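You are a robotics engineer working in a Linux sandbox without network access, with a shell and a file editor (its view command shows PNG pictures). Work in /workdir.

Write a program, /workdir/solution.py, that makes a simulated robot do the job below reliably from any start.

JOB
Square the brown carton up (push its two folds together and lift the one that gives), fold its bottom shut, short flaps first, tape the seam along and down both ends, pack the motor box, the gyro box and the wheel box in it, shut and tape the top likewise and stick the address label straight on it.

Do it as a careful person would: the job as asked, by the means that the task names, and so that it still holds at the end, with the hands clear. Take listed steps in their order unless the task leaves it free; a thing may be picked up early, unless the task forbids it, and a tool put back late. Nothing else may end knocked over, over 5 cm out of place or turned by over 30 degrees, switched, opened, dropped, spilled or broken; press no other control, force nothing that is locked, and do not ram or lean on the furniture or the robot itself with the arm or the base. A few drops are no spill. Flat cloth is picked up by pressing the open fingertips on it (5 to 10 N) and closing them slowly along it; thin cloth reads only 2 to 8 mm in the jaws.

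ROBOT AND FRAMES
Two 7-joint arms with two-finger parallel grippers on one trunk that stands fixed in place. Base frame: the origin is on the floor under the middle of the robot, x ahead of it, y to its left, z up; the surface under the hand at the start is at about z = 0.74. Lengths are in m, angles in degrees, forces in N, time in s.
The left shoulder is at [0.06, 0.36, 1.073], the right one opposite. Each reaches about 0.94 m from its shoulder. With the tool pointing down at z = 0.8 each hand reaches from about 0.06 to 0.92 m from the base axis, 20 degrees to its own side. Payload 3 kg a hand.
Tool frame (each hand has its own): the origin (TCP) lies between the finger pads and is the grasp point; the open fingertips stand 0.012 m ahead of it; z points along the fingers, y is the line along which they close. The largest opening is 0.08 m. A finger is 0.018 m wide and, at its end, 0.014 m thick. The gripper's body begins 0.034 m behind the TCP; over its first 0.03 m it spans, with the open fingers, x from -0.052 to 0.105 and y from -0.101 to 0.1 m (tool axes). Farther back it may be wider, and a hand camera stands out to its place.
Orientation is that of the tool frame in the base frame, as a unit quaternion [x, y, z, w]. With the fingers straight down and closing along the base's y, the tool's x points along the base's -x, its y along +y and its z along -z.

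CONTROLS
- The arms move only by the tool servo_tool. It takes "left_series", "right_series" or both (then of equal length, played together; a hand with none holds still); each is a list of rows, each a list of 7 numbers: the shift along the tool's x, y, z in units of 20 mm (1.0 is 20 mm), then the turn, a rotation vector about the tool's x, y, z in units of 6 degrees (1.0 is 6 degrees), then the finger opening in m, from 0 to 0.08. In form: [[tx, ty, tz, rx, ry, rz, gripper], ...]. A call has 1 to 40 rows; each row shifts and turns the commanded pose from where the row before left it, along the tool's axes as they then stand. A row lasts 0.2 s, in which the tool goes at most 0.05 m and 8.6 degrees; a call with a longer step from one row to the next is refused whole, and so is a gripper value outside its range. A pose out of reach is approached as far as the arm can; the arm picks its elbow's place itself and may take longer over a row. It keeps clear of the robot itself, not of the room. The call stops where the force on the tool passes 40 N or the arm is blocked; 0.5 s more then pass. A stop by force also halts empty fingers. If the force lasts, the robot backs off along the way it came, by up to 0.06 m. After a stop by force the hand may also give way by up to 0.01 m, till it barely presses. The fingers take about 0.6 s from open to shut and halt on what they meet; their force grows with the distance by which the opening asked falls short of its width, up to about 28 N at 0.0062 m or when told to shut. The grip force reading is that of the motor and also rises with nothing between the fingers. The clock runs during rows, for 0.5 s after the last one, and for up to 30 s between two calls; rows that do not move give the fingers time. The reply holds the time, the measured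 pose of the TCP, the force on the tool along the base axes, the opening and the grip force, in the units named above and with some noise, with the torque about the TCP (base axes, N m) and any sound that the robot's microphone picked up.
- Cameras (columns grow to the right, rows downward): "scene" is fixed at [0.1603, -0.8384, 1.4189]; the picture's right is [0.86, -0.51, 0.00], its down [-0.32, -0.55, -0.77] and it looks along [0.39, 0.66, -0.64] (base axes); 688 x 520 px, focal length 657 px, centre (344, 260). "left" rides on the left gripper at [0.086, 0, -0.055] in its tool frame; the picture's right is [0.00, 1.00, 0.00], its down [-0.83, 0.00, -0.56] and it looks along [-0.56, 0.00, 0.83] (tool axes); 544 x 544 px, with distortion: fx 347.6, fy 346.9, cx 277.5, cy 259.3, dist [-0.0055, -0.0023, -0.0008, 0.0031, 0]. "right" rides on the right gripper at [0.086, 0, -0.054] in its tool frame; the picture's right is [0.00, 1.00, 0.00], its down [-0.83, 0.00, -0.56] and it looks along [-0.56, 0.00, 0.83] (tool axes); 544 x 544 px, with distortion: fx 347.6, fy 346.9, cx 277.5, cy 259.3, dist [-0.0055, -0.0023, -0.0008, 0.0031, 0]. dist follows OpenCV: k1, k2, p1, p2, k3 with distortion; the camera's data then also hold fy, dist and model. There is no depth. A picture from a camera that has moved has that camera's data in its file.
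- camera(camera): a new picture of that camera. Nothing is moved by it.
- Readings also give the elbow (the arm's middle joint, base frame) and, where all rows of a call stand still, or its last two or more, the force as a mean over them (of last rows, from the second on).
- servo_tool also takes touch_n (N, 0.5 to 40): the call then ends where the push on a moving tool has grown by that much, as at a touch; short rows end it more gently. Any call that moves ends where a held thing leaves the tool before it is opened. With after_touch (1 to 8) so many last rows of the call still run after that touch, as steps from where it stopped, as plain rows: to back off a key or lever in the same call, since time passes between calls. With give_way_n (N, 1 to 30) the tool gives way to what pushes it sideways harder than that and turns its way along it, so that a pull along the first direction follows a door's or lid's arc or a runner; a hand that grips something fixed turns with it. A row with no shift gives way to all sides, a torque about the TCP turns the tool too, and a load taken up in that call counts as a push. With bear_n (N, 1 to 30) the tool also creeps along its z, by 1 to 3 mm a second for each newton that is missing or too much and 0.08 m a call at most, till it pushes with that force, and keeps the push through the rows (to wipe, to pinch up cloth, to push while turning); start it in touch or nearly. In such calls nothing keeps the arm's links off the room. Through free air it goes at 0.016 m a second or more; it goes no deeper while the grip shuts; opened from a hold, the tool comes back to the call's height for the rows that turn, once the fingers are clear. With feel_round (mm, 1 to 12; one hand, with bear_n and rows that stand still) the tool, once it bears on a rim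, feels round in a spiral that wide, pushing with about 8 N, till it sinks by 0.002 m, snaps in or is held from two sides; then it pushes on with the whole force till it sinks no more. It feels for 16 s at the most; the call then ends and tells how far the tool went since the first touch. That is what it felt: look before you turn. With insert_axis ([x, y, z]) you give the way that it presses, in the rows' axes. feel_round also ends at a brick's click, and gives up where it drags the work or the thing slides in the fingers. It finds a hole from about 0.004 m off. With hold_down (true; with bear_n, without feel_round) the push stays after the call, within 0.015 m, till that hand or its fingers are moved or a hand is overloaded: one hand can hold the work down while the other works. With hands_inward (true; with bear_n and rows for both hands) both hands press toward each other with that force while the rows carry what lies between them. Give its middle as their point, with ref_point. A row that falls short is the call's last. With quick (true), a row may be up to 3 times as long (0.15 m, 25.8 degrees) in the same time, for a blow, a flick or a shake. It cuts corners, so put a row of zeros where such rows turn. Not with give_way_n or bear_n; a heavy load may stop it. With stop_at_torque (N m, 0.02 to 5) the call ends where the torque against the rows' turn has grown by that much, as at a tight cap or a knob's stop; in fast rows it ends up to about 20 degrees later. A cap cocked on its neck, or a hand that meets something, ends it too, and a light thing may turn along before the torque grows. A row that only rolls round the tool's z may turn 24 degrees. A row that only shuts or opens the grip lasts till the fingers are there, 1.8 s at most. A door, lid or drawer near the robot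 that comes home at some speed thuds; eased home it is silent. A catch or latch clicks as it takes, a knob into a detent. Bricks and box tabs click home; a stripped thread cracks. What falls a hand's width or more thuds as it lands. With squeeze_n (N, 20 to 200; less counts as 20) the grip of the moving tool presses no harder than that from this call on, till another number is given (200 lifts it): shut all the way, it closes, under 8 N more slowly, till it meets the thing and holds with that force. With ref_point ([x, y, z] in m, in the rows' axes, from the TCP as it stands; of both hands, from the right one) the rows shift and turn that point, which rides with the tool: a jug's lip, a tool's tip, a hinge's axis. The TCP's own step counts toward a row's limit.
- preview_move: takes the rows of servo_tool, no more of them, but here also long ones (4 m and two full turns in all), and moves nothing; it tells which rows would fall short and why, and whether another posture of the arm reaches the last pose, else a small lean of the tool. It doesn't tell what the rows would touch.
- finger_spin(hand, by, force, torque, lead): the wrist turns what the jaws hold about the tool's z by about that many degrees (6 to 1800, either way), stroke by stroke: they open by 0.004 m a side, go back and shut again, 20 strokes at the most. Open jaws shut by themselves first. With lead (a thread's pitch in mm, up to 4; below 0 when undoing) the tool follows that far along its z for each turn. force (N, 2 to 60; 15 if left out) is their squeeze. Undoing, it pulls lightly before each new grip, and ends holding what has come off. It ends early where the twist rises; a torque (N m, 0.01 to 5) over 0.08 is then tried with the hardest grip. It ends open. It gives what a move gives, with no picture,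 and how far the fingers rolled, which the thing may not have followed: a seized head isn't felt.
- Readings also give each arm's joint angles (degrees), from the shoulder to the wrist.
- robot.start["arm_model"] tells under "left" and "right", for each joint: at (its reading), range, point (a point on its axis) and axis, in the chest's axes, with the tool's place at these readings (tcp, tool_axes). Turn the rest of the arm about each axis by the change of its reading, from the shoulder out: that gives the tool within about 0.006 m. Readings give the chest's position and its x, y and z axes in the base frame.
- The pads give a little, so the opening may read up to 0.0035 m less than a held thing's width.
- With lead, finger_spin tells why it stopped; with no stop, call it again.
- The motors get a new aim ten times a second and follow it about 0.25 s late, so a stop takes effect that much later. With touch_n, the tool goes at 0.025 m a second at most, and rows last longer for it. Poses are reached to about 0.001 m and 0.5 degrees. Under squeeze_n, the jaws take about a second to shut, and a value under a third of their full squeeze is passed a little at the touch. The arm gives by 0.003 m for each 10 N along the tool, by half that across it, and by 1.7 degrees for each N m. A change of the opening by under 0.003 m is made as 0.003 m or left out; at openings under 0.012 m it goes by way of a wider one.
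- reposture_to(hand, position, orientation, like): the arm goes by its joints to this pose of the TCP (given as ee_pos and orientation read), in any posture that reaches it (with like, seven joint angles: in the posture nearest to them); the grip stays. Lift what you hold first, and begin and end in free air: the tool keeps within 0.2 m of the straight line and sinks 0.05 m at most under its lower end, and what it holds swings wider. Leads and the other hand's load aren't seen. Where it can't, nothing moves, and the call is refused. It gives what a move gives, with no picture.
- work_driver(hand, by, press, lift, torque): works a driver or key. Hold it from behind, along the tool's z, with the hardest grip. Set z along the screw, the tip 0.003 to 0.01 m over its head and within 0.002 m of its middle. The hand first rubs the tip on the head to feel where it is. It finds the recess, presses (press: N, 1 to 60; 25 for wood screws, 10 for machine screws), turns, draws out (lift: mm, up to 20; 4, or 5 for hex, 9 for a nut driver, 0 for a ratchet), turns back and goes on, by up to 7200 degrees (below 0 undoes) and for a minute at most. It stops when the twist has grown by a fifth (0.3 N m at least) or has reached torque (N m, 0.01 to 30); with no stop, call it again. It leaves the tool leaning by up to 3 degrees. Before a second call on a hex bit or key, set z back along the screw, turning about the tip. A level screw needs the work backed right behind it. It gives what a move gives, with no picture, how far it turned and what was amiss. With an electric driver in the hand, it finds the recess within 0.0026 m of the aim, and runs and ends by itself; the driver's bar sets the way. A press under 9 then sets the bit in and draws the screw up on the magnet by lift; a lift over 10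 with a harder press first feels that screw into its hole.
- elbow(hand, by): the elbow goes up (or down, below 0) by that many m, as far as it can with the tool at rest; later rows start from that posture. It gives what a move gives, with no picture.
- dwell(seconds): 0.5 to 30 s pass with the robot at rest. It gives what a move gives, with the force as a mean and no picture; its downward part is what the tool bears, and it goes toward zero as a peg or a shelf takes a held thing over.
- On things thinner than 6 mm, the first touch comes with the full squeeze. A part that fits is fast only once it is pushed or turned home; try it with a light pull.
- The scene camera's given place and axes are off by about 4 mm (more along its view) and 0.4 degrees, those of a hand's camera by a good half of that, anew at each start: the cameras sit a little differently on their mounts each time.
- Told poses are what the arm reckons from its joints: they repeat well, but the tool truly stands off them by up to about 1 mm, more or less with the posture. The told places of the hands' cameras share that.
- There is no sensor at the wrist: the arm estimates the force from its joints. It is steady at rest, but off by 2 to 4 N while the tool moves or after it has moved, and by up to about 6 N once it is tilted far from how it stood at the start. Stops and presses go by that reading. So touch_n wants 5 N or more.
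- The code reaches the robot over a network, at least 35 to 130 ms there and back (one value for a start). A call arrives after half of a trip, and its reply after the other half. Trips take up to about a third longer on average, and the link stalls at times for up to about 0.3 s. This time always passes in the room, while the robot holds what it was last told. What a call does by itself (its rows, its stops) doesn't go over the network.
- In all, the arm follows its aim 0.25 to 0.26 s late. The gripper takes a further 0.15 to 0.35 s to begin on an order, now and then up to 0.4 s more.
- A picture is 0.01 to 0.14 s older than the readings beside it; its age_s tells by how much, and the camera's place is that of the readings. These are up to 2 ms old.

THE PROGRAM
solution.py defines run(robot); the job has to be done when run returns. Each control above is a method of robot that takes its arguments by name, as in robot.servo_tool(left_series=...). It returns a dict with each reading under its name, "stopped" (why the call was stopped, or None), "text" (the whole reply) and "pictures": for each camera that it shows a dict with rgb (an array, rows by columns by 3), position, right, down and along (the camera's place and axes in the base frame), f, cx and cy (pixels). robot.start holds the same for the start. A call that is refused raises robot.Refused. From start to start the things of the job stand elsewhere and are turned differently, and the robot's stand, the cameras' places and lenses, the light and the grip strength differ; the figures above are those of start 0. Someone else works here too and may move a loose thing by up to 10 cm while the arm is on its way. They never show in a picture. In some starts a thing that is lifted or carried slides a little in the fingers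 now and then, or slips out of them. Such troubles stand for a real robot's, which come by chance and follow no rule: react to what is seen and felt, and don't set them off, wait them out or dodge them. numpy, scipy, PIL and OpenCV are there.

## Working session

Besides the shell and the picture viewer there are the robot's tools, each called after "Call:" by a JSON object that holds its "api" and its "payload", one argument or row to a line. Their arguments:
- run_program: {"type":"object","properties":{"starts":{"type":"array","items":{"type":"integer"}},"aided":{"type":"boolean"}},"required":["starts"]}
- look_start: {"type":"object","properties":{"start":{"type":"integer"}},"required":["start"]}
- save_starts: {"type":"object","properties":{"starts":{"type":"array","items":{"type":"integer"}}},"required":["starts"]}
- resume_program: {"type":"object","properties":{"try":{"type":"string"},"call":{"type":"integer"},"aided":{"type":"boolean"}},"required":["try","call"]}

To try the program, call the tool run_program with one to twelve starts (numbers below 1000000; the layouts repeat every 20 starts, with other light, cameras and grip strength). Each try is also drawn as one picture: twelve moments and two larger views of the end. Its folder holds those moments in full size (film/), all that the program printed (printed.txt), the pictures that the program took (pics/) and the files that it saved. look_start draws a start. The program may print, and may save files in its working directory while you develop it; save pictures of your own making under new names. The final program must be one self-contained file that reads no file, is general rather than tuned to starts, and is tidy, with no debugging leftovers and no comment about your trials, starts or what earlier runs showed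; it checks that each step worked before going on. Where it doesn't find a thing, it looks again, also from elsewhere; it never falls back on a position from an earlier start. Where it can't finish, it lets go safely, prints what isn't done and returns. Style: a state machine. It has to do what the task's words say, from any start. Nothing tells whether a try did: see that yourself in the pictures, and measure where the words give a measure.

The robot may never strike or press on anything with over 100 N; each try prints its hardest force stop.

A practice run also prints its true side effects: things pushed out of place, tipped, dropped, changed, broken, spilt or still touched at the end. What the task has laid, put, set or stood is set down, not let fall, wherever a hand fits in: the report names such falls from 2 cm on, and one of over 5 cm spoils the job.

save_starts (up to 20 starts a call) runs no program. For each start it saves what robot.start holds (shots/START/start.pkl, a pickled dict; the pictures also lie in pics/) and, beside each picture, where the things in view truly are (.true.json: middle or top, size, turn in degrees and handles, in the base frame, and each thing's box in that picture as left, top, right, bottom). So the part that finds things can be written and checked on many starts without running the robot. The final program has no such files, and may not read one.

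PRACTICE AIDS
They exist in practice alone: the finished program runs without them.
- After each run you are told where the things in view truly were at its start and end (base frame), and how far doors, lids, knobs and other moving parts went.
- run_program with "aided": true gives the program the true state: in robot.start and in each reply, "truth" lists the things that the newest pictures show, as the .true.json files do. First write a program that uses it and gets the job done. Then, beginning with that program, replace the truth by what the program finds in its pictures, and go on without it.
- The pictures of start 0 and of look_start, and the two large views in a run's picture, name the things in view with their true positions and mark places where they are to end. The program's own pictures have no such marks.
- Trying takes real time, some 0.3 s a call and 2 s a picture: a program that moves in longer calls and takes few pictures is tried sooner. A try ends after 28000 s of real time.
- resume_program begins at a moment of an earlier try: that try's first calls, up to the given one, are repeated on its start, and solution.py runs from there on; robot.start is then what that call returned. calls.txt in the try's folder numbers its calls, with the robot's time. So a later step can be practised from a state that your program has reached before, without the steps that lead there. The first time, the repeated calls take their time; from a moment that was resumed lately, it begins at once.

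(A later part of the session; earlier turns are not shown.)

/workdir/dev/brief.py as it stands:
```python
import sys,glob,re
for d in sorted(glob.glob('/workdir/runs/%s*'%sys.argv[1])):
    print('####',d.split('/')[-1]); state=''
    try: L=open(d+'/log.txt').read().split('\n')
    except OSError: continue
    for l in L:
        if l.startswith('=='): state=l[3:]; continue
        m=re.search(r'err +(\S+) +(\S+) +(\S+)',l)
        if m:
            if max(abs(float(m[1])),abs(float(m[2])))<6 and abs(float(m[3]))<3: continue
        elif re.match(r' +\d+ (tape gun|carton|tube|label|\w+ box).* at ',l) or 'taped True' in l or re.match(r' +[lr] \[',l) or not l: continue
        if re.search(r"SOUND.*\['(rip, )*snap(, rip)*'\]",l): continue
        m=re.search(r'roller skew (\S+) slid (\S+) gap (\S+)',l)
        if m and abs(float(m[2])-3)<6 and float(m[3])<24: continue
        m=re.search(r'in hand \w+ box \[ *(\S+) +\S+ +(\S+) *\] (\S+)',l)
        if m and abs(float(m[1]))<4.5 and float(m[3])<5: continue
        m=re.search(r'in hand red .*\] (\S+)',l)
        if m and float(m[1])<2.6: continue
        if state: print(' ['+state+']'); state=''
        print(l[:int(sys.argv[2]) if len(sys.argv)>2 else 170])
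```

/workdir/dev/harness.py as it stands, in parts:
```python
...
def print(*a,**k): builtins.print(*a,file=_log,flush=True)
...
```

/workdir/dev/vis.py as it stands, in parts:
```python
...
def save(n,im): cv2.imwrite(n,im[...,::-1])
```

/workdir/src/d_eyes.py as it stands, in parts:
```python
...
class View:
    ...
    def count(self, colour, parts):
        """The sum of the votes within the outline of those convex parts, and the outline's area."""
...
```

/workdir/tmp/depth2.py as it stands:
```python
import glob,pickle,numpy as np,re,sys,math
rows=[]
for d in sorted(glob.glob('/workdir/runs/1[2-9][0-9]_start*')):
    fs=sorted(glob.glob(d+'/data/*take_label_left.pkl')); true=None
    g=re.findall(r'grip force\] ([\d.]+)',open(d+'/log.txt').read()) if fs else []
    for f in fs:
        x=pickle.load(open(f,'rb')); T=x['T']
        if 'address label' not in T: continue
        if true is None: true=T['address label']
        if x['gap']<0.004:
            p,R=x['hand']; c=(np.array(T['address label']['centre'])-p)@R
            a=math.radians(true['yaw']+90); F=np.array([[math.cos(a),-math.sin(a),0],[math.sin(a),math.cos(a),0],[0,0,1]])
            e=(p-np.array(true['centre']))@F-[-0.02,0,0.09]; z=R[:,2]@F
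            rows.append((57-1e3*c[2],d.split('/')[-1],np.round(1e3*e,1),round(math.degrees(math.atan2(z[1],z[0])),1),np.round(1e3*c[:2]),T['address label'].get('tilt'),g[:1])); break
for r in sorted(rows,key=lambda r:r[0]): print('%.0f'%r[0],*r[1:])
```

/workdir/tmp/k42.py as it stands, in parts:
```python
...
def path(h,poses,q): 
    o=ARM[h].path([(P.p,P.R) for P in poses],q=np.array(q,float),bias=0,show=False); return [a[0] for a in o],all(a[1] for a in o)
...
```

```bash
cd /workdir; python3 dev/brief.py 164 200 | cut -c1-200 | head -190; python3 tmp/depth2.py | grep 164_
```

```text
#### 164_start350
 [place_flat call 49 t=97]
   55 carton at 0.539 -0.217 -100 err  -4.1  10.0  -0.2 q0.87
 [place_flat call 60 t=116]
   66 carton at 0.488 -0.154 -52 err  16.4  -0.6   6.8 q0.90
 [tape call 196 t=413]
   roller skew 1 slid 4.7 gap 27.6
 [put_gun_back call 223 t=472]
   gun in hand [-10.   0.  -1.] [-10.  -0.   1.]
 [tape call 407 t=865]
   roller skew 5 slid 4.2 gap 27.6
 [put_gun_back call 436 t=927]
   gun in hand [-10.   0.  -0.] [-11.   0.   0.]
   NOTE 444 ['left hand out of reach, approached as far as the arm can: row 4 (row 4: joint 6, 7 at its end (1 is at the shoulder); short by 0.012 m and 1.0 degrees)']
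 [check_label call 501 t=1055]
end 511 1075.0 not done: []
#### 164_start351
 [place_flat call 27 t=41]
   33 carton at 0.431 -0.187 -90 err  -4.1   7.1   0.2 q0.87
 [put_gun_back call 192 t=402]
   gun in hand [-2. -0. -0.] [-3.  0.  1.]
 [pack call 269 t=571]
   STOP 285 stopped in row 5 (left hand): the held thing left the tool; the commanded pose is now the measured one
pack: a thing has slipped out of the fingers
  289 t=598  l[0.315 0.142 0.873] F[-0 -0 -0] g0.0 j4=168| r[0.440 -0.519 1.079] F[1 1 -1] g79.8 j4=142|  btf=-48.1 fbf=90.3 ftf=-47.7 lbf=90 lw=87.3 | C [0.483, -0.132, 0.786] yaw 13.0 tilt 90
 [find_box call 290 t=600]
   299 fit_shape: the gyro box was not found q0.84
   FOUND 2 [0.3154 0.1658 0.753 ] 112 true [0.317, 0.165, 0.753] 112.0 0
 [pack call 321 t=640]
   STOP 336 stopped in row 22 (left hand): the held thing left the tool; the commanded pose is now the measured one
   SOUND 336 ['thud']
pack: a thing has slipped out of the fingers
  340 t=671  l[0.387 -0.001 0.961] F[-0 -0 0] g0.0 j4=138| r[0.440 -0.520 1.080] F[-1 1 -2] g79.8 j4=142|  btf=-48.1 fbf=90.3 ftf=-47.7 lbf=90 lw=87.3 | C [0.483, -0.132, 0.786] yaw 13.0 tilt 90
 [find_box call 341 t=672]
   350 fit_shape: the gyro box was not found q0.83
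   FOUND 2 [0.3749 0.0143 0.753 ] 69 true [0.375, 0.015, 0.753] 69.0 0
 [pack call 373 t=715]
   STOP 388 stopped in row 12 (left hand): the held thing left the tool; the commanded pose is now the measured one
   SOUND 388 ['thud']
pack: a thing has slipped out of the fingers
  392 t=746  l[0.401 -0.025 0.961] F[-1 0 -0] g0.0 j4=133| r[0.440 -0.520 1.080] F[-0 0 -1] g79.8 j4=142|  btf=-48.1 fbf=90.3 ftf=-47.7 lbf=90 lw=87.3 rbf=90 | C [0.483, -0.132, 0.786] yaw 13.0 tilt 9
 [find_box call 393 t=747]
   402 fit_shape: the gyro box was not found q0.83
   FOUND 2 [ 0.3851 -0.0195  0.753 ] 60 true [0.386, -0.019, 0.753] 60.0 0
 [check_label call 622 t=1209]
end 632 1228.6 not done: []
#### 164_start352
 [place_flat call 27 t=41]
   33 carton at 0.400 -0.216 -91 err  -1.9   3.8   3.1 q0.87
 [tape call 176 t=359]
   roller skew 0 slid 3.2 gap 25.4
 [put_gun_back call 203 t=417]
   gun in hand [-7.  0. -1.] [-8.  0.  1.]
 [tape call 384 t=802]
   gun in hand [ 3.  0. -1.] [ 2. -0. -0.]
   roller skew 0 slid 2.8 gap 25.9
 [put_gun_back call 414 t=864]
   gun in hand [-6.  1. -0.] [-7.  0. -2.]
 [check_label call 478 t=995]
end 488 1015.0 not done: []
#### 164_start353
 [place_flat call 38 t=67]
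   44 carton at 0.495 -0.255 -114 err  -1.9   7.4   2.8 q0.87
 [place_flat call 49 t=84]
   55 carton at 0.495 -0.237 -89 err   7.4   3.4  -1.3 q0.86
 [place_flat call 60 t=99]
   66 carton at 0.486 -0.219 -63 err  -3.0  -6.7   7.2 q0.88
 [tape call 198 t=397]
   roller skew 1 slid 4.4 gap 26.9
 [put_gun_back call 225 t=455]
   gun in hand [-10.   0.  -0.] [-10.   1.  -1.]
 [tape call 405 t=834]
   roller skew 0 slid 0.5 gap 27.6
 [put_gun_back call 434 t=894]
   gun in hand [-9.  1.  0.] [-9.  0. -0.]
 [check_label call 498 t=1028]
end 509 1049.0 not done: []
#### 164_start354
 [survey call 1 t=1]
   11 gyro box at 0.336 0.241 65 err   1.1   3.9   3.9 q0.79
 [make_room call 14 t=17]
   STOP 20 stopped in row 8 (left hand): the force on the tool passed its limit at 40 N (the readings are from after the stop); the commanded pose is now the measured one
 [place_flat call 39 t=68]
   45 carton at 0.466 -0.109 -56 err   7.0  -3.0   3.7 q0.91
 [tape call 176 t=380]
   STOP 177 stopped in row 14 (right hand): the held thing left the tool; the commanded pose is now the measured one
   SOUND 177 ['thud']
tape: a thing has slipped out of the fingers
  181 t=386  l[0.447 -0.137 0.917] F[2 2 5] g60.0 j4=123| r[0.501 -0.373 1.117] F[-0 1 -3] g0.0 j4=118|  bbf=86.3 fbf=87.2 lbf=92.8 lw=87.7 rbf=92.2 | C [0.481, -0.045, 0.853] yaw -159.0 tilt 90
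 [put_gun_back call 182 t=388]
   186 fit_shape: the tape gun was not found q0.00
put_gun_back: the tape gun was not found
  189 t=396  l[0.440 0.240 1.077] F[1 0 -0] g60.0 j4=145| r[0.479 -0.357 1.076] F[1 1 3] g80.0 j4=132|  bbf=53.2 fbf=53.3 lbf=92.8 rbf=92.2 rw=87.7 | C [0.482, -0.046, 0.853] yaw -159.0 tilt 90
 [find_gun call 190 t=397]
   202 fit_shape: the tape gun was not found q-0.12
   202 fit_shape: the tape gun was not found q-0.18
   202 fit_shape: the tape gun was not found q-0.07
   202 fit_shape: the tape gun was not found q-0.12
   212 fit_shape: the tape gun was not found q-0.38
   212 fit_shape: the tape gun was not found q0.11
   212 fit_shape: the tape gun was not found q-0.80
   212 fit_shape: the tape gun was not found q-0.12
   FOUND on its back [ 0.6697 -0.2432  0.7665] -89 true [0.668, -0.241, 0.767] -90.0 176
   hemmed ([(array([ 0.661 , -0.2785]), -89), (array([ 0.491 , -0.3285]), -149)], np.float64(0.06913843876330611)) 1.1s
 [find_gun call 218 t=455]
   230 fit_shape: the tape gun was not found q-0.29
   230 fit_shape: the tape gun was not found q-0.16
   230 fit_shape: the tape gun was not found q-0.29
   230 fit_shape: the tape gun was not found q-0.11
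   240 fit_shape: the tape gun was not found q-0.30
   240 fit_shape: the tape gun was not found q0.00
   240 fit_shape: the tape gun was not found q0.00
   240 fit_shape: the tape gun was not found q-0.09
   FOUND on its back [ 0.5327 -0.32    0.7665] -148 true [0.533, -0.316, 0.767] -149.0 176
   hemmed None 0.0s
 [find_gun call 250 t=530]
   272 fit_shape: the tape gun was not found q0.09
   FOUND upright [ 0.4747 -0.3641  0.769 ] -7 true [0.475, -0.363, 0.769] -7.0 0
 [check_tape call 273 t=562]
   283 taped False
   288 taped False
   293 taped False
check_tape: the tape does not hold the seam from end to end
  296 t=582  l[0.577 0.047 1.078] F[2 0 1] g80.0 j4=107| r[0.432 -0.271 1.081] F[-0 3 1] g80.0 j4=156|  bbf=53.2 fbf=53.3 lbf=92.8 lw=87.7 rbf=92.2 | C [0.482, -0.046, 0.853] yaw -159.0 tilt 90
 [take_gun call 310 t=612]
   STOP 319 stopped in row 9 (right hand): the held thing left the tool; the commanded pose is now the measured one
take_gun: a thing has slipped out of the fingers
  323 t=631  l[0.448 -0.138 0.917] F[2 3 7] g60.0 j4=122| r[0.456 -0.417 0.841] F[-1 1 -1] g0.0 j4=140|  bbf=87.1 btf=2.3 fbf=87.8 lbf=92.8 lw=87.7 rbf=92.2 | C [0.483, -0.047, 0.853] yaw -159.0 tilt 
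 [put_gun_back call 324 t=633]
put_gun_back: the tape gun has moved
  331 t=641  l[0.440 0.240 1.078] F[-0 0 -0] g60.0 j4=144| r[0.482 -0.359 1.077] F[-0 2 1] g79.8 j4=131|  bbf=53.3 btf=1.8 fbf=53.4 lbf=92.8 rbf=92.2 rw=87.7 | C [0.484, -0.047, 0.853] yaw -160.0 tilt
 [find_gun call 332 t=642]
   344 fit_shape: the tape gun was not found q0.34
   354 fit_shape: the tape gun was not found q0.09
   FOUND upright [ 0.4713 -0.398   0.769 ] -8 true [0.472, -0.397, 0.769] -8.0 0
   hemmed ([(array([ 0.5075, -0.3938]), -8), (array([ 0.5175, -0.3138]), -8)], np.float64(0.06913843876330611)) 1.0s
 [find_gun call 359 t=693]
   370 fit_shape: the tape gun was not found q0.33
   380 fit_shape: the tape gun was not found q0.30
   380 fit_shape: the tape gun was not found q0.19
   FOUND upright [ 0.4805 -0.3209  0.769 ] -7 true [0.481, -0.32, 0.769] -7.0 0
   hemmed None 0.0s
 [find_gun call 390 t=761]
   412 fit_shape: the tape gun was not found q0.13
   FOUND upright [ 0.4831 -0.3656  0.769 ] -8 true [0.484, -0.365, 0.769] -7.0 0
 [check_tape call 413 t=794]
   423 taped False
   428 taped False
   433 taped False
check_tape: the tape does not hold the seam from end to end
  436 t=814  l[0.580 0.045 1.077] F[0 -1 0] g80.0 j4=106| r[0.432 -0.271 1.081] F[-1 2 1] g80.0 j4=156|  bbf=53.3 btf=1.8 fbf=53.4 lbf=92.8 lw=87.7 rbf=92.2 | C [0.484, -0.047, 0.853] yaw -160.0 tilt 
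 [tape call 460 t=863]
   STOP 461 stopped in row 12 (right hand): the held thing left the tool; the commanded pose is now the measured one
   SOUND 461 ['thud']
tape: a thing has slipped out of the fingers
  465 t=869  l[0.450 -0.138 0.916] F[1 3 7] g60.0 j4=122| r[0.490 -0.390 1.112] F[-0 0 -2] g0.0 j4=117|  bbf=87.9 btf=2.5 fbf=88.3 lbf=92.8 lw=87.6 rbf=92.2 | C [0.484, -0.048, 0.853] yaw -160.0 tilt 
 [put_gun_back call 466 t=870]
   470 fit_shape: the tape gun was not found q-0.80
put_gun_back: the tape gun was not found
  473 t=878  l[0.439 0.240 1.077] F[0 1 0] g60.0 j4=145| r[0.492 -0.361 1.076] F[-0 2 1] g79.8 j4=128|  bbf=53.3 fbf=53.4 lbf=92.8 lw=87.6 rbf=92.2 | C [0.485, -0.047, 0.853] yaw -160.0 tilt 90
 [find_gun call 474 t=880]
   486 fit_shape: the tape gun was not found q-0.01
   486 fit_shape: the tape gun was not found q-0.25
   486 fit_shape: the tape gun was not found q-0.01
   486 fit_shape: the tape gun was not found q0.00
   486 fit_shape: the tape gun was not found q-0.01
find_gun: the tape gun was not found
  489 t=896  l[0.440 0.240 1.077] F[1 0 -1] g80.0 j4=144| r[0.440 -0.519 1.080] F[1 0 3] g79.8 j4=142|  bbf=53.3 fbf=53.4 lbf=92.8 lw=87.6 rbf=92.2 | C [0.485, -0.047, 0.853] yaw -160.0 tilt 90
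 [find_gun call 490 t=900]
   501 fit_shape: the tape gun was not found q-0.40
   501 fit_shape: the tape gun was not found q-0.22
   501 fit_shape: the tape gun was not found q0.03
   501 fit_shape: the tape gun was not found q-0.56
   501 fit_shape: the tape gun was not found q0.03
find_gun: the tape gun was not found
  504 t=914  l[0.440 0.240 1.077] F[1 0 -0] g80.0 j4=145| r[0.440 -0.521 1.080] F[1 3 1] g79.8 j4=142|  bbf=53.3 fbf=53.4 lbf=92.8 lw=87.6 rbf=92.2 | C [0.485, -0.047, 0.853] yaw -160.0 tilt 90
 [find_gun call 505 t=919]
   516 fit_shape: the tape gun was not found q-0.00
   516 fit_shape: the tape gun was not found q-0.22
   516 fit_shape: the tape gun was not found q-0.21
   516 fit_shape: the tape gun was not found q0.00
   516 fit_shape: the tape gun was not found q-0.21
find_gun: the tape gun was not found
  519 t=931  l[0.440 0.241 1.077] F[3 -0 -0] g80.0 j4=145| r[0.440 -0.521 1.080] F[1 1 3] g79.8 j4=142|  bbf=53.3 fbf=53.4 lbf=92.8 lw=87.6 rbf=92.2 | C [0.485, -0.047, 0.853] yaw -160.0 tilt 90
 [find_gun call 520 t=936]
   531 fit_shape: the tape gun was not found q-0.43
   531 fit_shape: the tape gun was not found q-0.30
   531 fit_shape: the tape gun was not found q-0.49
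   531 fit_shape: the tape gun was not found q-0.73
   531 fit_shape: the tape gun was not found q-0.28
17 164_start358 [-1.6  2.8  0. ] 0.0 [-2. -3.] 44 ['40.1']
17 164_start355 [-2.7  1.   0. ] -0.0 [-1. -3.] 44 ['26.8']
18 164_start352 [-1.7 -0.5  0.2] 0.2 [-0. -4.] 44 ['25.5']
18 164_start351 [-1.6 -0.2 -0.2] 0.1 [ 0. -4.] 44 ['44.8']
18 164_start357 [-0.4  1.2  0.5] 0.1 [-1. -3.] 44 ['42.0']
18 164_start356 [-1.9 -0.1 -0.6] 0.3 [ 1. -4.] 44 ['25.7']
19 164_start353 [-1.2 -0.8 -0.3] -1.1 [ 1. -4.] 44 ['22.8']
19 164_start359 [-0.3 -1.3  0.5] 0.2 [ 2. -4.] 44 ['39.9']
20 164_start350 [-1.2  0.4 -0.2] 0.4 [-1. -4.] 44 ['21.7']
```

```bash
cd /workdir; python3 dev/brief.py 164 200 | cut -c1-190 | sed -n '/164_start355/,$p' | grep -v "fit_shape\|gun in hand\|roller skew\|place_flat\|carton at\|check_label" | head -70; ls runs/164_start354/pics | awk -F_ '$1>455' | grep png | tr '\n' ' '; python3 - <<'P'
from PIL import Image
import glob
fs=[f for f in sorted(glob.glob('/workdir/runs/164_start354/pics/*.png')) if 458<int(f.split('/')[-1][:3])<490]
print(fs)
ims=[Image.open(f).convert('RGB').resize((500,500)) for f in fs[-6:]]
m=Image.new('RGB',(1500,1000))
for i,im in enumerate(ims): m.paste(im,(500*(i%3),500*(i//3)))
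m.save('/workdir/tmp/m.png')
P
```

```text
#### 164_start355
 [tape call 176 t=361]
 [put_gun_back call 203 t=416]
 [pack call 255 t=532]
pack: the motor box was not found
  270 t=552  l[0.351 0.061 0.838] F[1 1 0] g68.1 j4=153| r[0.441 -0.520 1.079] F[-2 1 -2] g79.8 j4=142|  bbf=90 fbf=90.3 ftf=-47.5 lbf=90.5 lw=87.2 rbf=90 | C [0.46, -0.092, 0.786] yaw 15.0 
 [find_box call 271 t=554]
   FOUND 2 [ 0.3457 -0.0231  0.758 ] 19 true [0.349, -0.023, 0.758] 19.0 0
 [pack call 302 t=595]
   STOP 312 stopped in row 10 (left hand): the force on the tool passed its limit at 40 N (the readings are from after the stop); the commanded pose is now the measured one
pack: a move was stopped in row 10 (left hand): the force on the tool passed its limit at 40 N
  315 t=615  l[0.333 -0.028 0.852] F[1 1 0] g68.1 j4=142| r[0.441 -0.520 1.079] F[-2 2 -1] g79.8 j4=142|  bbf=90 btf=-48.1 fbf=90.3 ftf=-47.5 lbf=90.5 lw=87.2 rbf=90 | C [0.463, -0.095, 0.78
 [find_box call 316 t=616]
   FOUND 2 [ 0.3466 -0.0228  0.758 ] 19 true [0.349, -0.023, 0.758] 19.0 0
 [pack call 348 t=661]
pack: the motor box does not go in
  385 t=742  l[0.332 -0.028 0.837] F[2 1 1] g67.5 j4=142| r[0.440 -0.520 1.080] F[-1 1 1] g79.8 j4=142|  bbf=89.8 fbf=90.3 ftf=-47.4 lbf=89.9 lw=87.1 rbf=89.9 | C [0.499, -0.112, 0.786] yaw 
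 [find_box call 386 t=744]
   FOUND 2 [ 0.3463 -0.0246  0.758 ] 19 true [0.348, -0.024, 0.758] 20.0 0
 [tape call 551 t=1058]
 [put_gun_back call 579 t=1114]
end 653 1261.5 not done: []
#### 164_start356
 [tape call 175 t=368]
 [put_gun_back call 205 t=428]
 [tape call 386 t=809]
 [put_gun_back call 416 t=869]
end 491 1024.7 not done: []
#### 164_start357
 [make_room call 24 t=48]
   STOP 30 stopped in row 3 (left hand): the force on the tool passed its limit at 40 N (the readings are from after the stop); the commanded pose is now the measured one
 [fold_short_flaps call 138 t=284]
   STOP 144 stopped in row 20 (left hand): the force on the tool passed its limit at 47 N (the readings are from after the stop); the commanded pose is now the measured one
   STOP 145 stopped in row 3 (left hand): the force on the tool passed its limit at 46 N (the readings are from after the stop); the commanded pose is now the measured one
fold_short_flaps: a move was stopped in row 3 (left hand): the force on the tool passed its limit at 46 N
  148 t=302  l[0.433 -0.179 0.915] F[-3 2 5] g55.1 j4=118| r[0.617 -0.123 0.904] F[-0 0 7] g55.4 j4=97|  btf=3 lbf=67.8 lw=86.7 rbf=74.1 | C [0.49, -0.087, 0.853] yaw -165.0 tilt 90
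end 511 1081.1 not done: []
#### 164_start358
 [pack call 280 t=572]
pack: the wheel box was missed
  301 t=602  l[0.431 0.071 0.833] F[0 -0 0] g64.5 j4=143| r[0.441 -0.520 1.080] F[0 1 -0] g79.8 j4=142|  btf=-47.8 fbf=90.3 ftf=-47.5 lbf=90 lw=87.3 rbf=90 | C [0.502, -0.152, 0.786] yaw 15.
 [find_box call 302 t=603]
   FOUND 2 [0.5047 0.0956 0.755 ] 90 true [0.507, 0.094, 0.755] -91.0 0
end 515 1045.7 not done: []
#### 164_start359
 [make_room call 24 t=36]
make_room: the wheel box has moved
  30 t=45  l[0.508 0.176 0.832] F[0 -2 2] g54.0 j4=140| r[0.440 -0.520 1.080] F[2 0 -1] g80.0 j4=142|  lw=2 | C [0.493, -0.159, 0.742] yaw -22.0 tilt 0
end 508 1078.3 not done: []
457_right.png 463_left.png 465_right.png 468_left.png 470_right.png 473_left.png 475_right.png 478_left.png 480_right.png 481_scene.png 482_left.png 483_right.png 487_left.png 489_right.png 496_right.png 500_right.png 503_right.png 511_scene.png 512_left.png 513_right.png 518_right.png 519_scene.png 520_left.png 521_right.png 525_left.png 527_right.png 530_left.png 532_right.png 535_scene.png 536_left.png 537_right.png 541_left.png 543_right.png 546_left.png 548_right.png 550_scene.png 551_left.png 552_right.png 556_left.png 558_right.png 561_left.png 563_right.png 565_scene.png 566_left.png 567_right.png 571_left.png 573_right.png 576_left.png 578_right.png 580_scene.png 581_left.png 582_right.png 586_left.png 588_right.png 591_left.png 593_right.png 595_scene.png 596_left.png 597_right.png ['/workdir/runs/164_start354/pics/463_left.png', '/workdir/runs/164_start354/pics/465_right.png', '/workdir/runs/164_start354/pics/468_left.png', '/workdir/runs/164_start354/pics/470_right.png', '/workdir/runs/164_start354/pics/473_left.png', '/workdir/runs/164_start354/pics/475_right.png', '/workdir/runs/164_start354/pics/478_left.png',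 '/workdir/runs/164_start354/pics/480_right.png', '/workdir/runs/164_start354/pics/481_scene.png', '/workdir/runs/164_start354/pics/482_left.png', '/workdir/runs/164_start354/pics/483_right.png', '/workdir/runs/164_start354/pics/487_left.png', '/workdir/runs/164_start354/pics/489_right.png']
```

View /workdir/tmp/m.png

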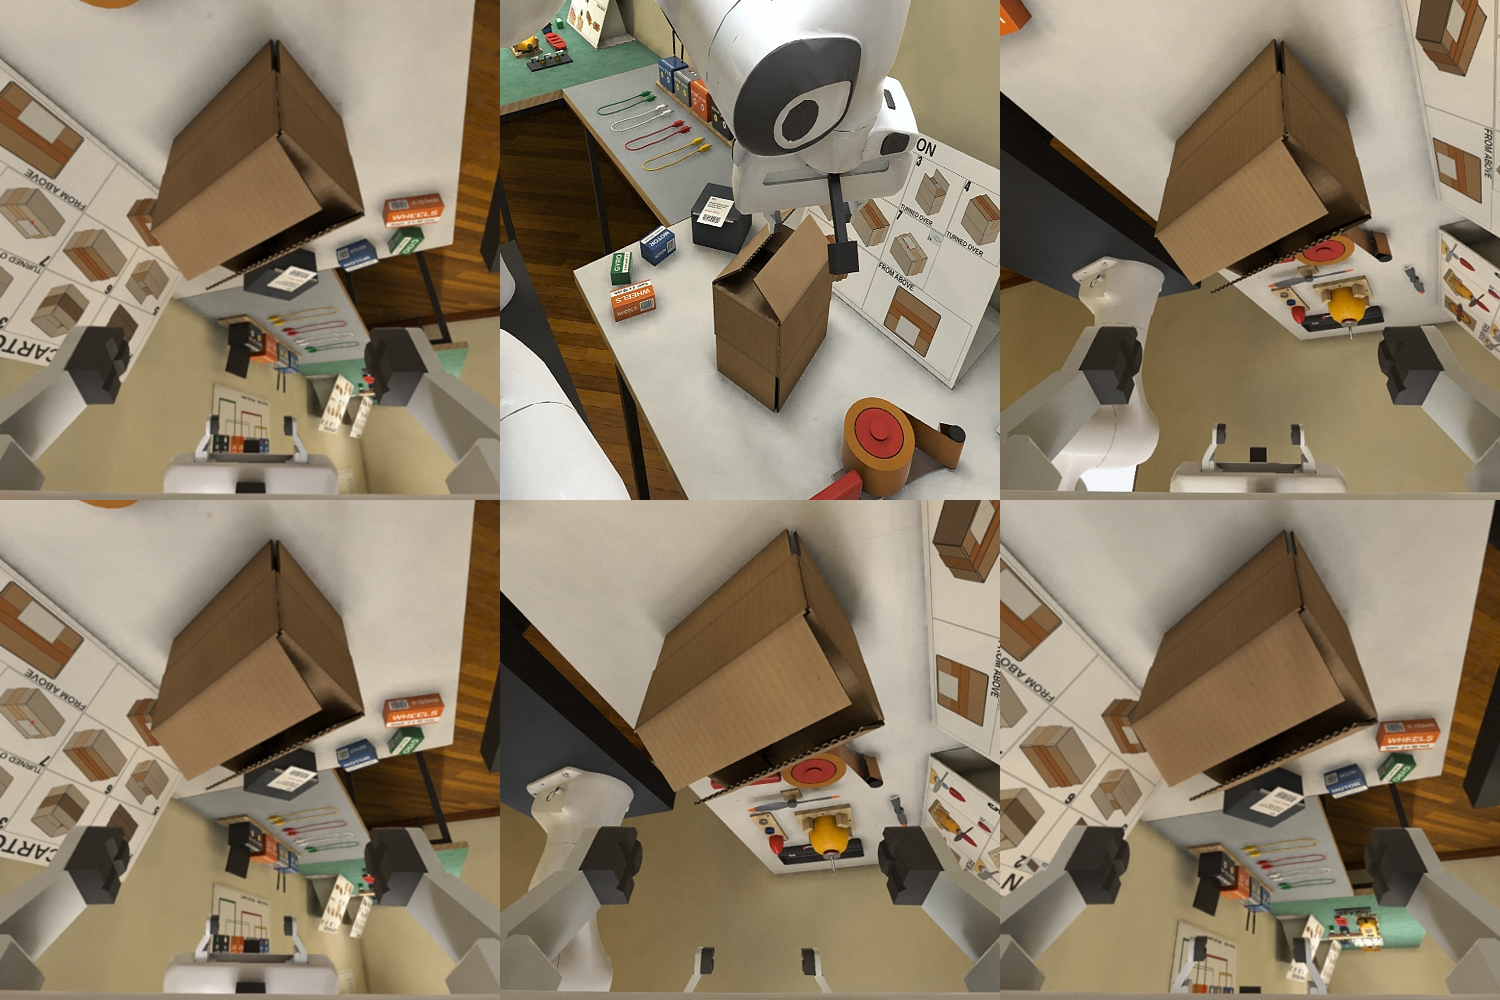

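```bash
cd /workdir; python3 - <<'P'
from PIL import Image
fs=['518_right','527_right','532_right','535_scene','543_right','548_right']
ims=[Image.open(f'/workdir/runs/164_start354/pics/{f}.png').convert('RGB').resize((500,500)) for f in fs]
m=Image.new('RGB',(1500,1000))
for i,im in enumerate(ims): m.paste(im,(500*(i%3),500*(i//3)))
m.save('/workdir/tmp/m.png')
P
grep -n "GUN_RESTS\|LYING" src/*.py | head -20; sed -n '/^def fallen_gun_shape/,/^def /p;/^GUN_RESTS/,/^$/p' src/a_base.py src/c_moves.py src/d_eyes.py
```

```text
src/a_base.py:146:GUN_RESTS = {name: put(ROLL, height * Z, turned(Y, pitch) @ turned(X, roll)) for name, height, pitch, roll in (
src/a_base.py:149:LYING = "upright", "on its back"
src/c_moves.py:180:    return Pose(GUN_RESTS[rest](HANDLE_END) + 0.003 * Z, leaning(camera, 12, camera))
src/d_eyes.py:232:    mark = vec(*GUN_RESTS[rest](roll.mean(0))[:2], 0.055)
src/d_eyes.py:233:    return Shape("tape gun", TABLE, placed(GUN_RESTS[rest], [("warm", 1, [roll]), ("red", 2, red)]), mark, 0.035, 0.4)
src/e_room.py:278:        body, hand = underside(GUN_RESTS[rest](GUN_OUTLINE) + TABLE * Z), underside(take(hand_points(GUN_OPENING)))
src/e_room.py:279:        blocks, width = self.box_blocks() + [shut_carton(carton)], 0.09 if rest in LYING else 0.04
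src/e_room.py:283:            if rest not in LYING:
src/e_room.py:295:            top = vec(width, width, GUN_RESTS[rest](ROLL_RIMS)[:, 2].max())
src/f_job.py:527:        room, shapes = self.room, {rest: fallen_gun_shape(rest) for rest in GUN_RESTS}
src/f_job.py:529:        lies = gun @ GUN_RESTS[rest]
src/f_job.py:538:            self.check(rest in LYING, "the tape gun is out of reach", self.check_tape)
GUN_RESTS = {name: put(ROLL, height * Z, turned(Y, pitch) @ turned(X, roll)) for name, height, pitch, roll in (
    ("upright", 0.029, 0, 0), ("on its back", 0.029, -4, 180),
    ("on its rim", 0.055, -22, -90), ("on its nose", 0.055, 50, -90), ("on its edge", 0.059, -6, 90))}
LYING = "upright", "on its back"
TAIL = 0.052  # of tape down each end

def fallen_gun_shape(rest):
    """The gun resting that way. On its back, its plate hides most of the roll."""
    roll, red = ROLL_RIMS, [HANDLE]
    if rest == "upright":
        red = [HANDLE, CORE]
    elif rest == "on its back":
        roll, red = roll[roll[:, 1] > 0.038], [np.minimum(HANDLE, 0.013), CORE[CORE[:, 1] > 0.038] * vec(1, 1, -1)]
    mark = vec(*GUN_RESTS[rest](roll.mean(0))[:2], 0.055)
    return Shape("tape gun", TABLE, placed(GUN_RESTS[rest], [("warm", 1, [roll]), ("red", 2, red)]), mark, 0.035, 0.4)


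def fit_shape(views, shape, marks, yaws):
```

View /workdir/tmp/m.png

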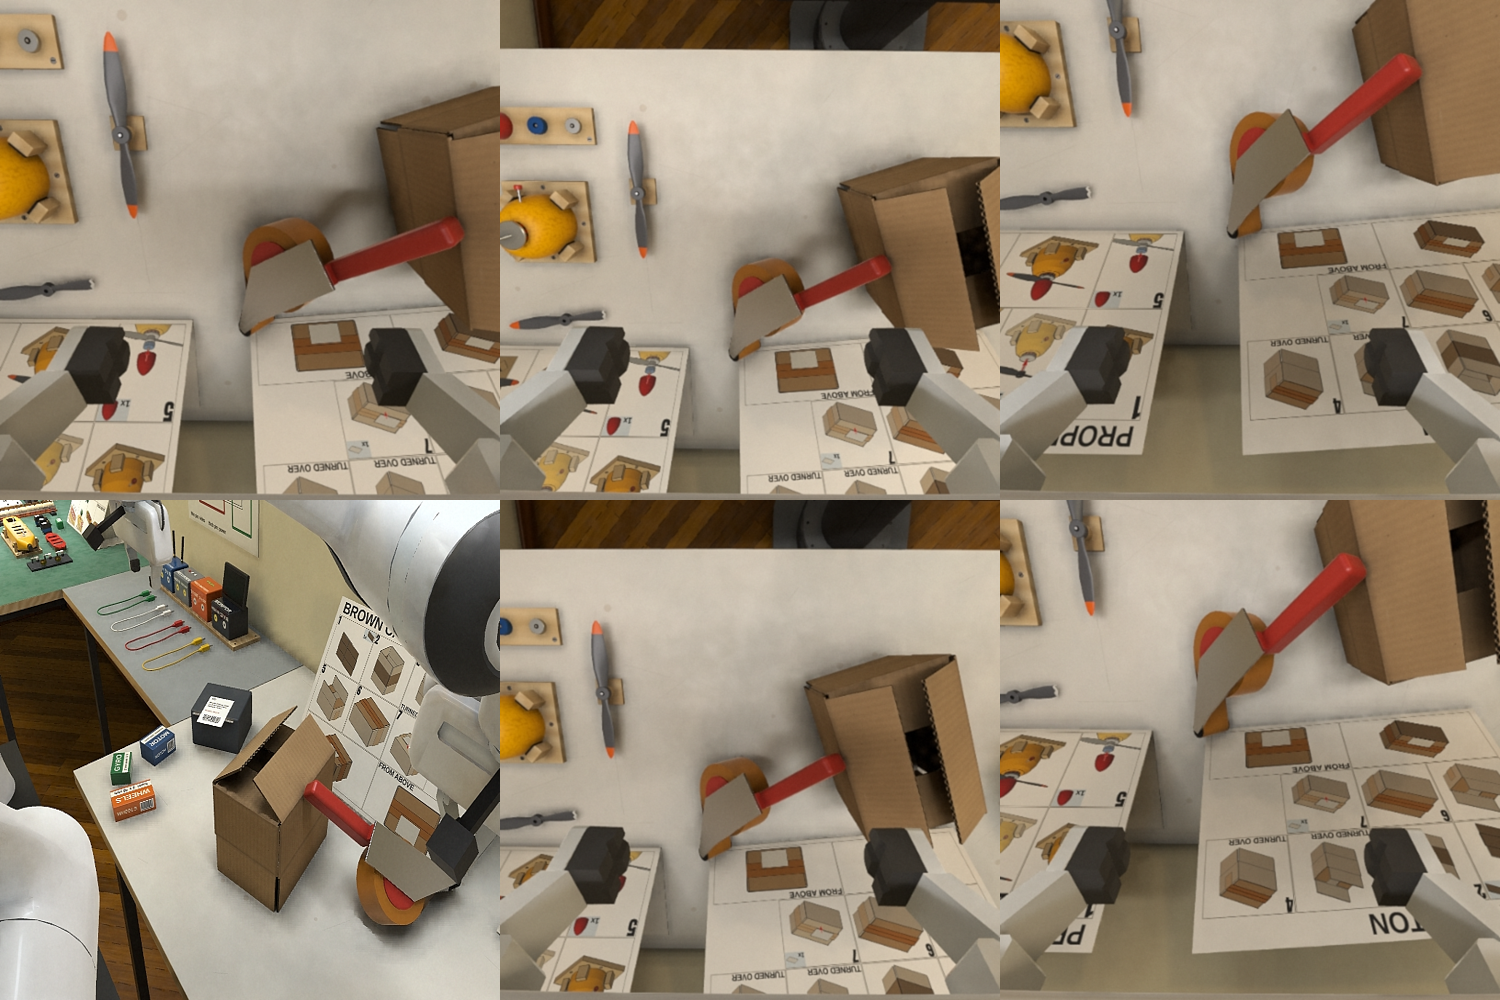

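```bash
cd /workdir; python3 - <<'P'
import glob,re,os
tot=0; n=0
for d in sorted(glob.glob('runs/1[0-9][0-9]_start*')):
    c=open(d+'/calls.txt').read().count('\n') if os.path.exists(d+'/calls.txt') else 0
    t=(open(d+'/log.txt').read() if os.path.exists(d+'/log.txt') else '')
    p=open(d+'/printed.txt').read() if os.path.exists(d+'/printed.txt') else ''
    if t.startswith(('dt','resumed')): continue
    t=t or p; tot+=1
    g=re.findall(r'^(take_gun|tape|put_gun_back|find_gun): a thing has slipped',t,re.M); b=re.findall(r'^(pack): a thing has slipped',t,re.M)
    o=re.findall(r'^(\w+): a thing has slipped',t,re.M)
    if g: print(d[5:],g,re.findall(r'FOUND (\D+?) \[',t),(re.findall(r'not done: (.*)',t) or re.findall(r'(Not done.*|The job is done)',t) or [''])[-1][:40])
    if len(o)>len(g)+len(b): print('   other',d,o)
    n+=bool(b)
print(tot,'runs; box slips in',n)
P
sed -n 168,215p src/c_moves.py; sed -n 128,150p src/a_base.py; sed -n 150,300p src/d_eyes.py
```

```text
100_start63 ['put_gun_back'] [] ['tape the bottom', 'pack the motor box'
100_start68 ['put_gun_back'] [] ['tape the top', 'stick the label on']
100_start81 ['tape'] [] ['tape the bottom', 'pack the motor box'
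105_start93 ['put_gun_back'] [] ['tape the top', 'stick the label on']
115_start102 ['take_gun'] ['upright', 'upright', 'upright'] []
115_start107 ['take_gun', 'find_gun'] ['upright', 'upright', 'upright', 'upright'] []
115_start109 ['put_gun_back'] [] ['tape the top', 'stick the label on']
135_start120 ['put_gun_back'] ['on its back', 'on its back', 'upright'] []
136_start209 ['tape'] [] The job is done
137_start215 ['take_gun'] [] The job is done
137_start219 ['tape'] [] The job is done
138_start224 ['tape'] [] ['tape the bottom', 'pack the motor box'
138_start229 ['put_gun_back'] ['on its edge', 'on its back', 'on its back', 'on its back', 'upright'] []
138_start233 ['put_gun_back', 'find_gun'] ['on its rim', 'on its rim', 'on its rim', 'on its back', 'on its back', 'on its back', 'upright'] []
142_start253 ['tape'] [] The job is done
   other runs/142_start256 ['stick_label']
143_start270 ['take_gun'] [] The job is done
145_start260 ['put_gun_back'] ['upright'] []
146_start323 ['put_gun_back'] ['on its nose', 'upright', 'upright', 'upright', 'upright', 'upright'] []
147_start282 ['tape', 'find_gun'] ['upright', 'upright', 'upright', 'upright', 'upright', 'upright'] ['tape the top', 'stick the label on']
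152_start344 ['put_gun_back'] [] Not done: pack the gyro box, pack the wh
152_start347 ['put_gun_back', 'find_gun', 'find_gun'] [] The job is done
164_start354 ['tape', 'take_gun', 'tape'] ['on its back', 'on its back', 'upright', 'upright', 'upright', 'upright'] ['tape the bottom', 'pack the motor box'
159 runs; box slips in 13
    return put(NEAR_EDGE, vec(-0.01, 0.058, LID + rise), leaning(-Y, 30, Y))


def gun_raised(gun, grip):
    """The hand's way while it raises the lying gun about its nose; held level, the gun would tip in the fingers."""
    way = [gun @ put(NOSE, NOSE, turned(vec(cos(30), sin(30), 0), angle)) @ grip for angle in range(0, 56, 5)]
    return way[:4] + [within_reach(RIGHT, pose) for pose in way[4:] + [way[-1].shifted(vec(-0.06, 0, 0.08))]]


def at_handle_end(rest):
    """The hand on the lying gun, such that the gun's plate faces the camera once it hangs there."""
    camera = -X if rest == "upright" else X
    return Pose(GUN_RESTS[rest](HANDLE_END) + 0.003 * Z, leaning(camera, 12, camera))


def over_handle_end(ahead, rise, lean):
    return Pose(HANDLE_END + vec(ahead, 0, rise), leaning(-X, lean, -X))


def laying_down():
    """The hand's shifts while the gun, hanging by its handle's end, swings about its nose from the touch on."""
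    length = NOSE[0] - HANDLE_END[0]
    return [length * vec(sin(10) - sin(angle), 0, cos(angle) - cos(10)) for angle in span(10, 45, 5)]


def gun_at(x, z, lean, skew=0.0):
    """The gun with its roller there, running toward the robot, its handle leaning back by that angle.

    The farther it leans, the more of the skew turns it to the left, about the roller's right end.
    """
    nose, roll = -Z * cos(lean) - X * sin(lean), X * cos(lean) - Z * sin(lean)
    R = turned(Z, skew * ramp(lean, -10, -45)) @ np.column_stack([nose, roll, np.cross(nose, roll)])
    return put(ROLLER + 0.025 * Z, vec(x, -0.025, z), R)


def close_stations(*stations):
    """Stations of (x, z, lean, lever) on the way through those, close enough to keep the roller on its line."""
    found = []
    for start, stop in zip(stations, stations[1:]):
        size = max(math.hypot(*(stop - start)[:2]) / 0.007, abs(stop[2] - start[2]) / 3, abs(stop[3] - start[3]) / 2, 1)
        found += [start + share * (stop - start) for share in span(0, 1, 1 / size)]
    return found


def side_clamp(lean, gap):
    """Both hands on the long walls of the carton standing upright, leaning from above by that angle.

    With a lean below 0 they lean from below, and the fingertips' other edge bears.
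FLAP = 0.067
SHORT_HINGE, LONG_HINGE, LID = 0.0415, 0.0455, 0.0465
ON_SIDE, ON_FLAPS, ON_BOTTOM = TABLE + 0.071, TABLE + 0.113, TABLE + LID  # heights of that middle
FLAT_LENGTH, FLAT_WIDTH = LENGTH + WIDTH, 0.1115

BOXES = {"motor box": vec(0.068, 0.048, 0.036), "gyro box": vec(0.060, 0.042, 0.026),
         "wheel box": vec(0.086, 0.045, 0.030)}
FLOOR, STACK = 2 * BOARD - LID, 0.07  # in the carton's frame, and how high boxes may be stacked on it

# The gun's frame lies in its handle, x toward the roller, y toward the roll.
GUN_HEIGHT = TABLE + 0.029
HANDLE, HANDLE_END = corners((-0.1, -0.011, -0.012), (0.03, 0.011, 0.012)), -0.078 * X
ROLLER, ROLLER_RADIUS = vec(0.194, -0.033, 0), 0.012
NOSE = vec(0.2025, -0.0415, -0.028)
CREEP = 0.00033  # of the hanging gun out of the jaws, for each degree that it is levered in them
ROLL, ROLL_RADIUS = vec(0.0875, 0.0265, 0), 0.055
ROLL_RIMS = np.vstack([ROLL + circle(ROLL_RADIUS, 24) + side * 0.025 * Z for side in (-1, 1)])
# How the gun may come to rest, in a frame on the table under its roll, with x toward its nose.
GUN_RESTS = {name: put(ROLL, height * Z, turned(Y, pitch) @ turned(X, roll)) for name, height, pitch, roll in (
    ("upright", 0.029, 0, 0), ("on its back", 0.029, -4, 180),
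    ("on its rim", 0.055, -22, -90), ("on its nose", 0.055, 50, -90), ("on its edge", 0.059, -6, 90))}
LYING = "upright", "on its back"
TAIL = 0.052  # of tape down each end
    """Where, within those ranges, most of a disc at that height has the colour."""
    step = 0.004
    xs, ys = np.arange(*xs, step), np.arange(*ys, step)
    image = mean_seen(mosaic(views, lambda view: view.votes(colour) + 1, xs, ys, z)).astype(np.float32)
    size = 2 * round(radius / step) + 1
    disc = cv2.getStructuringElement(cv2.MORPH_ELLIPSE, (size, size)).astype(np.float32)
    image = cv2.filter2D(image, -1, disc, borderType=cv2.BORDER_CONSTANT)
    found, least = [], image.max() / 2
    while len(found) < count and image.max() > least:
        i, j = np.unravel_index(image.argmax(), image.shape)
        found.append(vec(xs[i], ys[j], 0))
        cv2.circle(image, (int(j), int(i)), size, 0, -1)
    return found


def agreement(views, layers):
    """The votes for a model, given as layers of (colour, weight, convex parts), and the most that there could be."""
    counts = [(weight * votes, max(weight, 0) * area) for colour, weight, parts in layers for view in views
              for votes, area in [view.count(colour, parts)]]
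    return np.sum(counts, 0)


def fit(views, model, guesses, steps):
    """The model's values that suit the views best, and how well they do (1 at best)."""
    loss = lambda values: -agreement(views, model(*values))[0]
    values = vec(*min(guesses, key=loss))
    for scale in (1, 0.4, 0.12):
        simplex = values + scale * np.vstack([np.zeros(len(values)), np.diag(steps)])
        options = dict(initial_simplex=simplex, maxfev=22 * len(values))
        values = minimize(loss, values, method="Nelder-Mead", options=options).x
    votes, most = agreement(views, model(*values))
    return values, votes / max(most, 1)


class Shape(NamedTuple):
    """How a rigid thing looks, in its own frame."""
    name: str
    height: float  # of its frame
    layers: list
    mark: np.ndarray  # the middle of a patch in the first layer's colour
    radius: float  # of that patch
    least: float  # agreement by which it counts as found
    period: int = 360
    odds: float = 1.0  # by which it is preferred to other shapes of the same thing


LABEL = corners((-0.045, -0.03, 0), (0.045, 0.03, 0))
LABEL_ON_FEEDER, LABEL_ON_CARTON = place(-0.038, 0, 0), place(0, 0.032, LID)

FLAT = Shape("carton", TABLE, [("card", 1, [corners((-FLAT_LENGTH, -FLAT_WIDTH, 0.002), (FLAT_LENGTH, FLAT_WIDTH, 0.009))])],
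             0.01 * Z, 0.12, 0.7, 180)
CORE = ROLL + circle(0.037, 24) + 0.026 * Z
GUN = Shape("tape gun", GUN_HEIGHT, [("red", 1, [HANDLE, CORE])], ROLL + 0.026 * Z, 0.037, 0.5)


def feeder_layers(label):
    """The dark feeder, less the label that lies on it at that pose."""
    return [("dark", 1, [corners((-0.059, -0.06, -0.075), (0.059, 0.06, 0)), label(LABEL)]), ("dark", -2, [label(LABEL)])]


FEEDER = Shape("label feeder", TABLE + 0.075, feeder_layers(LABEL_ON_FEEDER), -0.025 * Z, 0.06, 0.4)
STUCK_LABEL = Shape("label", ON_BOTTOM + LID, [("white", 2, [LABEL]), ("white", -1, [LABEL + 0.007 * np.sign(LABEL)])],
                    ORIGIN, 0.03, 0.3, 180)


def placed(frame, layers):
    return [(colour, weight, [frame(part) for part in parts]) for colour, weight, parts in layers]


def box_shape(name, size, floor=TABLE):
    """A box with that size along its x, y and z; it most likely rests on a broad face."""
    return Shape(name, floor + size[2] / 2, [(name, 1, [corners(-size / 2, size / 2)])], size / 2 * Z, 0.03, 0.15, 180,
                 1.1 if size.argmin() == 2 else 1)


def fallen_gun_shape(rest):
    """The gun resting that way. On its back, its plate hides most of the roll."""
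    roll, red = ROLL_RIMS, [HANDLE]
    if rest == "upright":
        red = [HANDLE, CORE]
    elif rest == "on its back":
        roll, red = roll[roll[:, 1] > 0.038], [np.minimum(HANDLE, 0.013), CORE[CORE[:, 1] > 0.038] * vec(1, 1, -1)]
    mark = vec(*GUN_RESTS[rest](roll.mean(0))[:2], 0.055)
    return Shape("tape gun", TABLE, placed(GUN_RESTS[rest], [("warm", 1, [roll]), ("red", 2, red)]), mark, 0.035, 0.4)


def fit_shape(views, shape, marks, yaws):
    """The pose of the thing, whose mark is near one of those points."""
    def pose(x, y, yaw):
        return put(shape.mark, vec(x, y, shape.height + shape.mark[2]), turned(Z, wrap(yaw)))

    def model(*values):
        return placed(pose(*values), shape.layers)

    fits = [fit(views, model, [(*mark[:2], yaw) for yaw in yaws], (0.012, 0.012, 8)) for mark in marks]
    values, quality = max(fits, key=lambda fitted: agreement(views, model(*fitted[0]))[0], default=(ORIGIN, 0))
    if quality < shape.least:
        raise Unseen(shape.name)
    return pose(*values)


def find(views, shape, xs, ys):
    """The pose of the thing, wherever within those ranges it is."""
    marks = spots(views, shape.layers[0][0], shape.height + shape.mark[2], shape.radius, xs, ys)
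    return fit_shape(views, shape, marks, range(0, shape.period, 6))


def find_near(views, shape, pose, within=0.13):
    x, y, _ = pose(shape.mark)
    return find(views, shape, (x - within, x + within), (y - within, y + within))


def find_again(views, shape, pose, within=0.012):
    """The pose of the thing from close by; it has to be about where it was."""
    found = fit_shape(views, shape, [pose(shape.mark)], [pose.yaw])
    expect(apart(found, pose) < within and found.angle_to(pose) < 10, f"the {shape.name} has moved")
    return found


def find_likeliest(views, shapes, xs, ys):
    """The key of the shape that suits the views best, and its pose."""
    found = {}
    for key, shape in shapes.items():
        with suppress(Unseen):
            found[key] = find(views, shape, xs, ys)
    if not found:
        raise Unseen(shape.name)
    key = max(found, key=lambda key: shapes[key].odds * agreement(views, placed(found[key], shapes[key].layers))[0])
    return key, found[key]


WORK_X, WORK_Y = (0.2, 0.9), (-0.55, 0.15)


def find_flat(views):
    """The flat carton, its x toward the fold that is farther from the slits in its upper layer."""
    flat = find(views, FLAT, WORK_X, WORK_Y)

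    def slit(pose):
        points = plane(np.linspace(-0.04, -0.021, 20), np.r_[-0.1:-0.055:10j, 0.055:0.1:10j], 0.01)
        profiles = np.array([view.sample(view.bright, pose(points)) for view in views])
        return mean_seen(np.ptp(profiles, axis=1).ravel())

    return max((flat, flat @ twist(Z, 180)), key=slit) @ place(-0.003, 0, 0)


def find_table(views):
    """The x of the table's front edge and the y of its left edge."""
    def edge(values, profile):
        rise = cv2.filter2D(profile, -1, np.sign(np.arange(-3.0, 4))[:, None], borderType=cv2.BORDER_REPLICATE)
        if rise.max() < 1:
```

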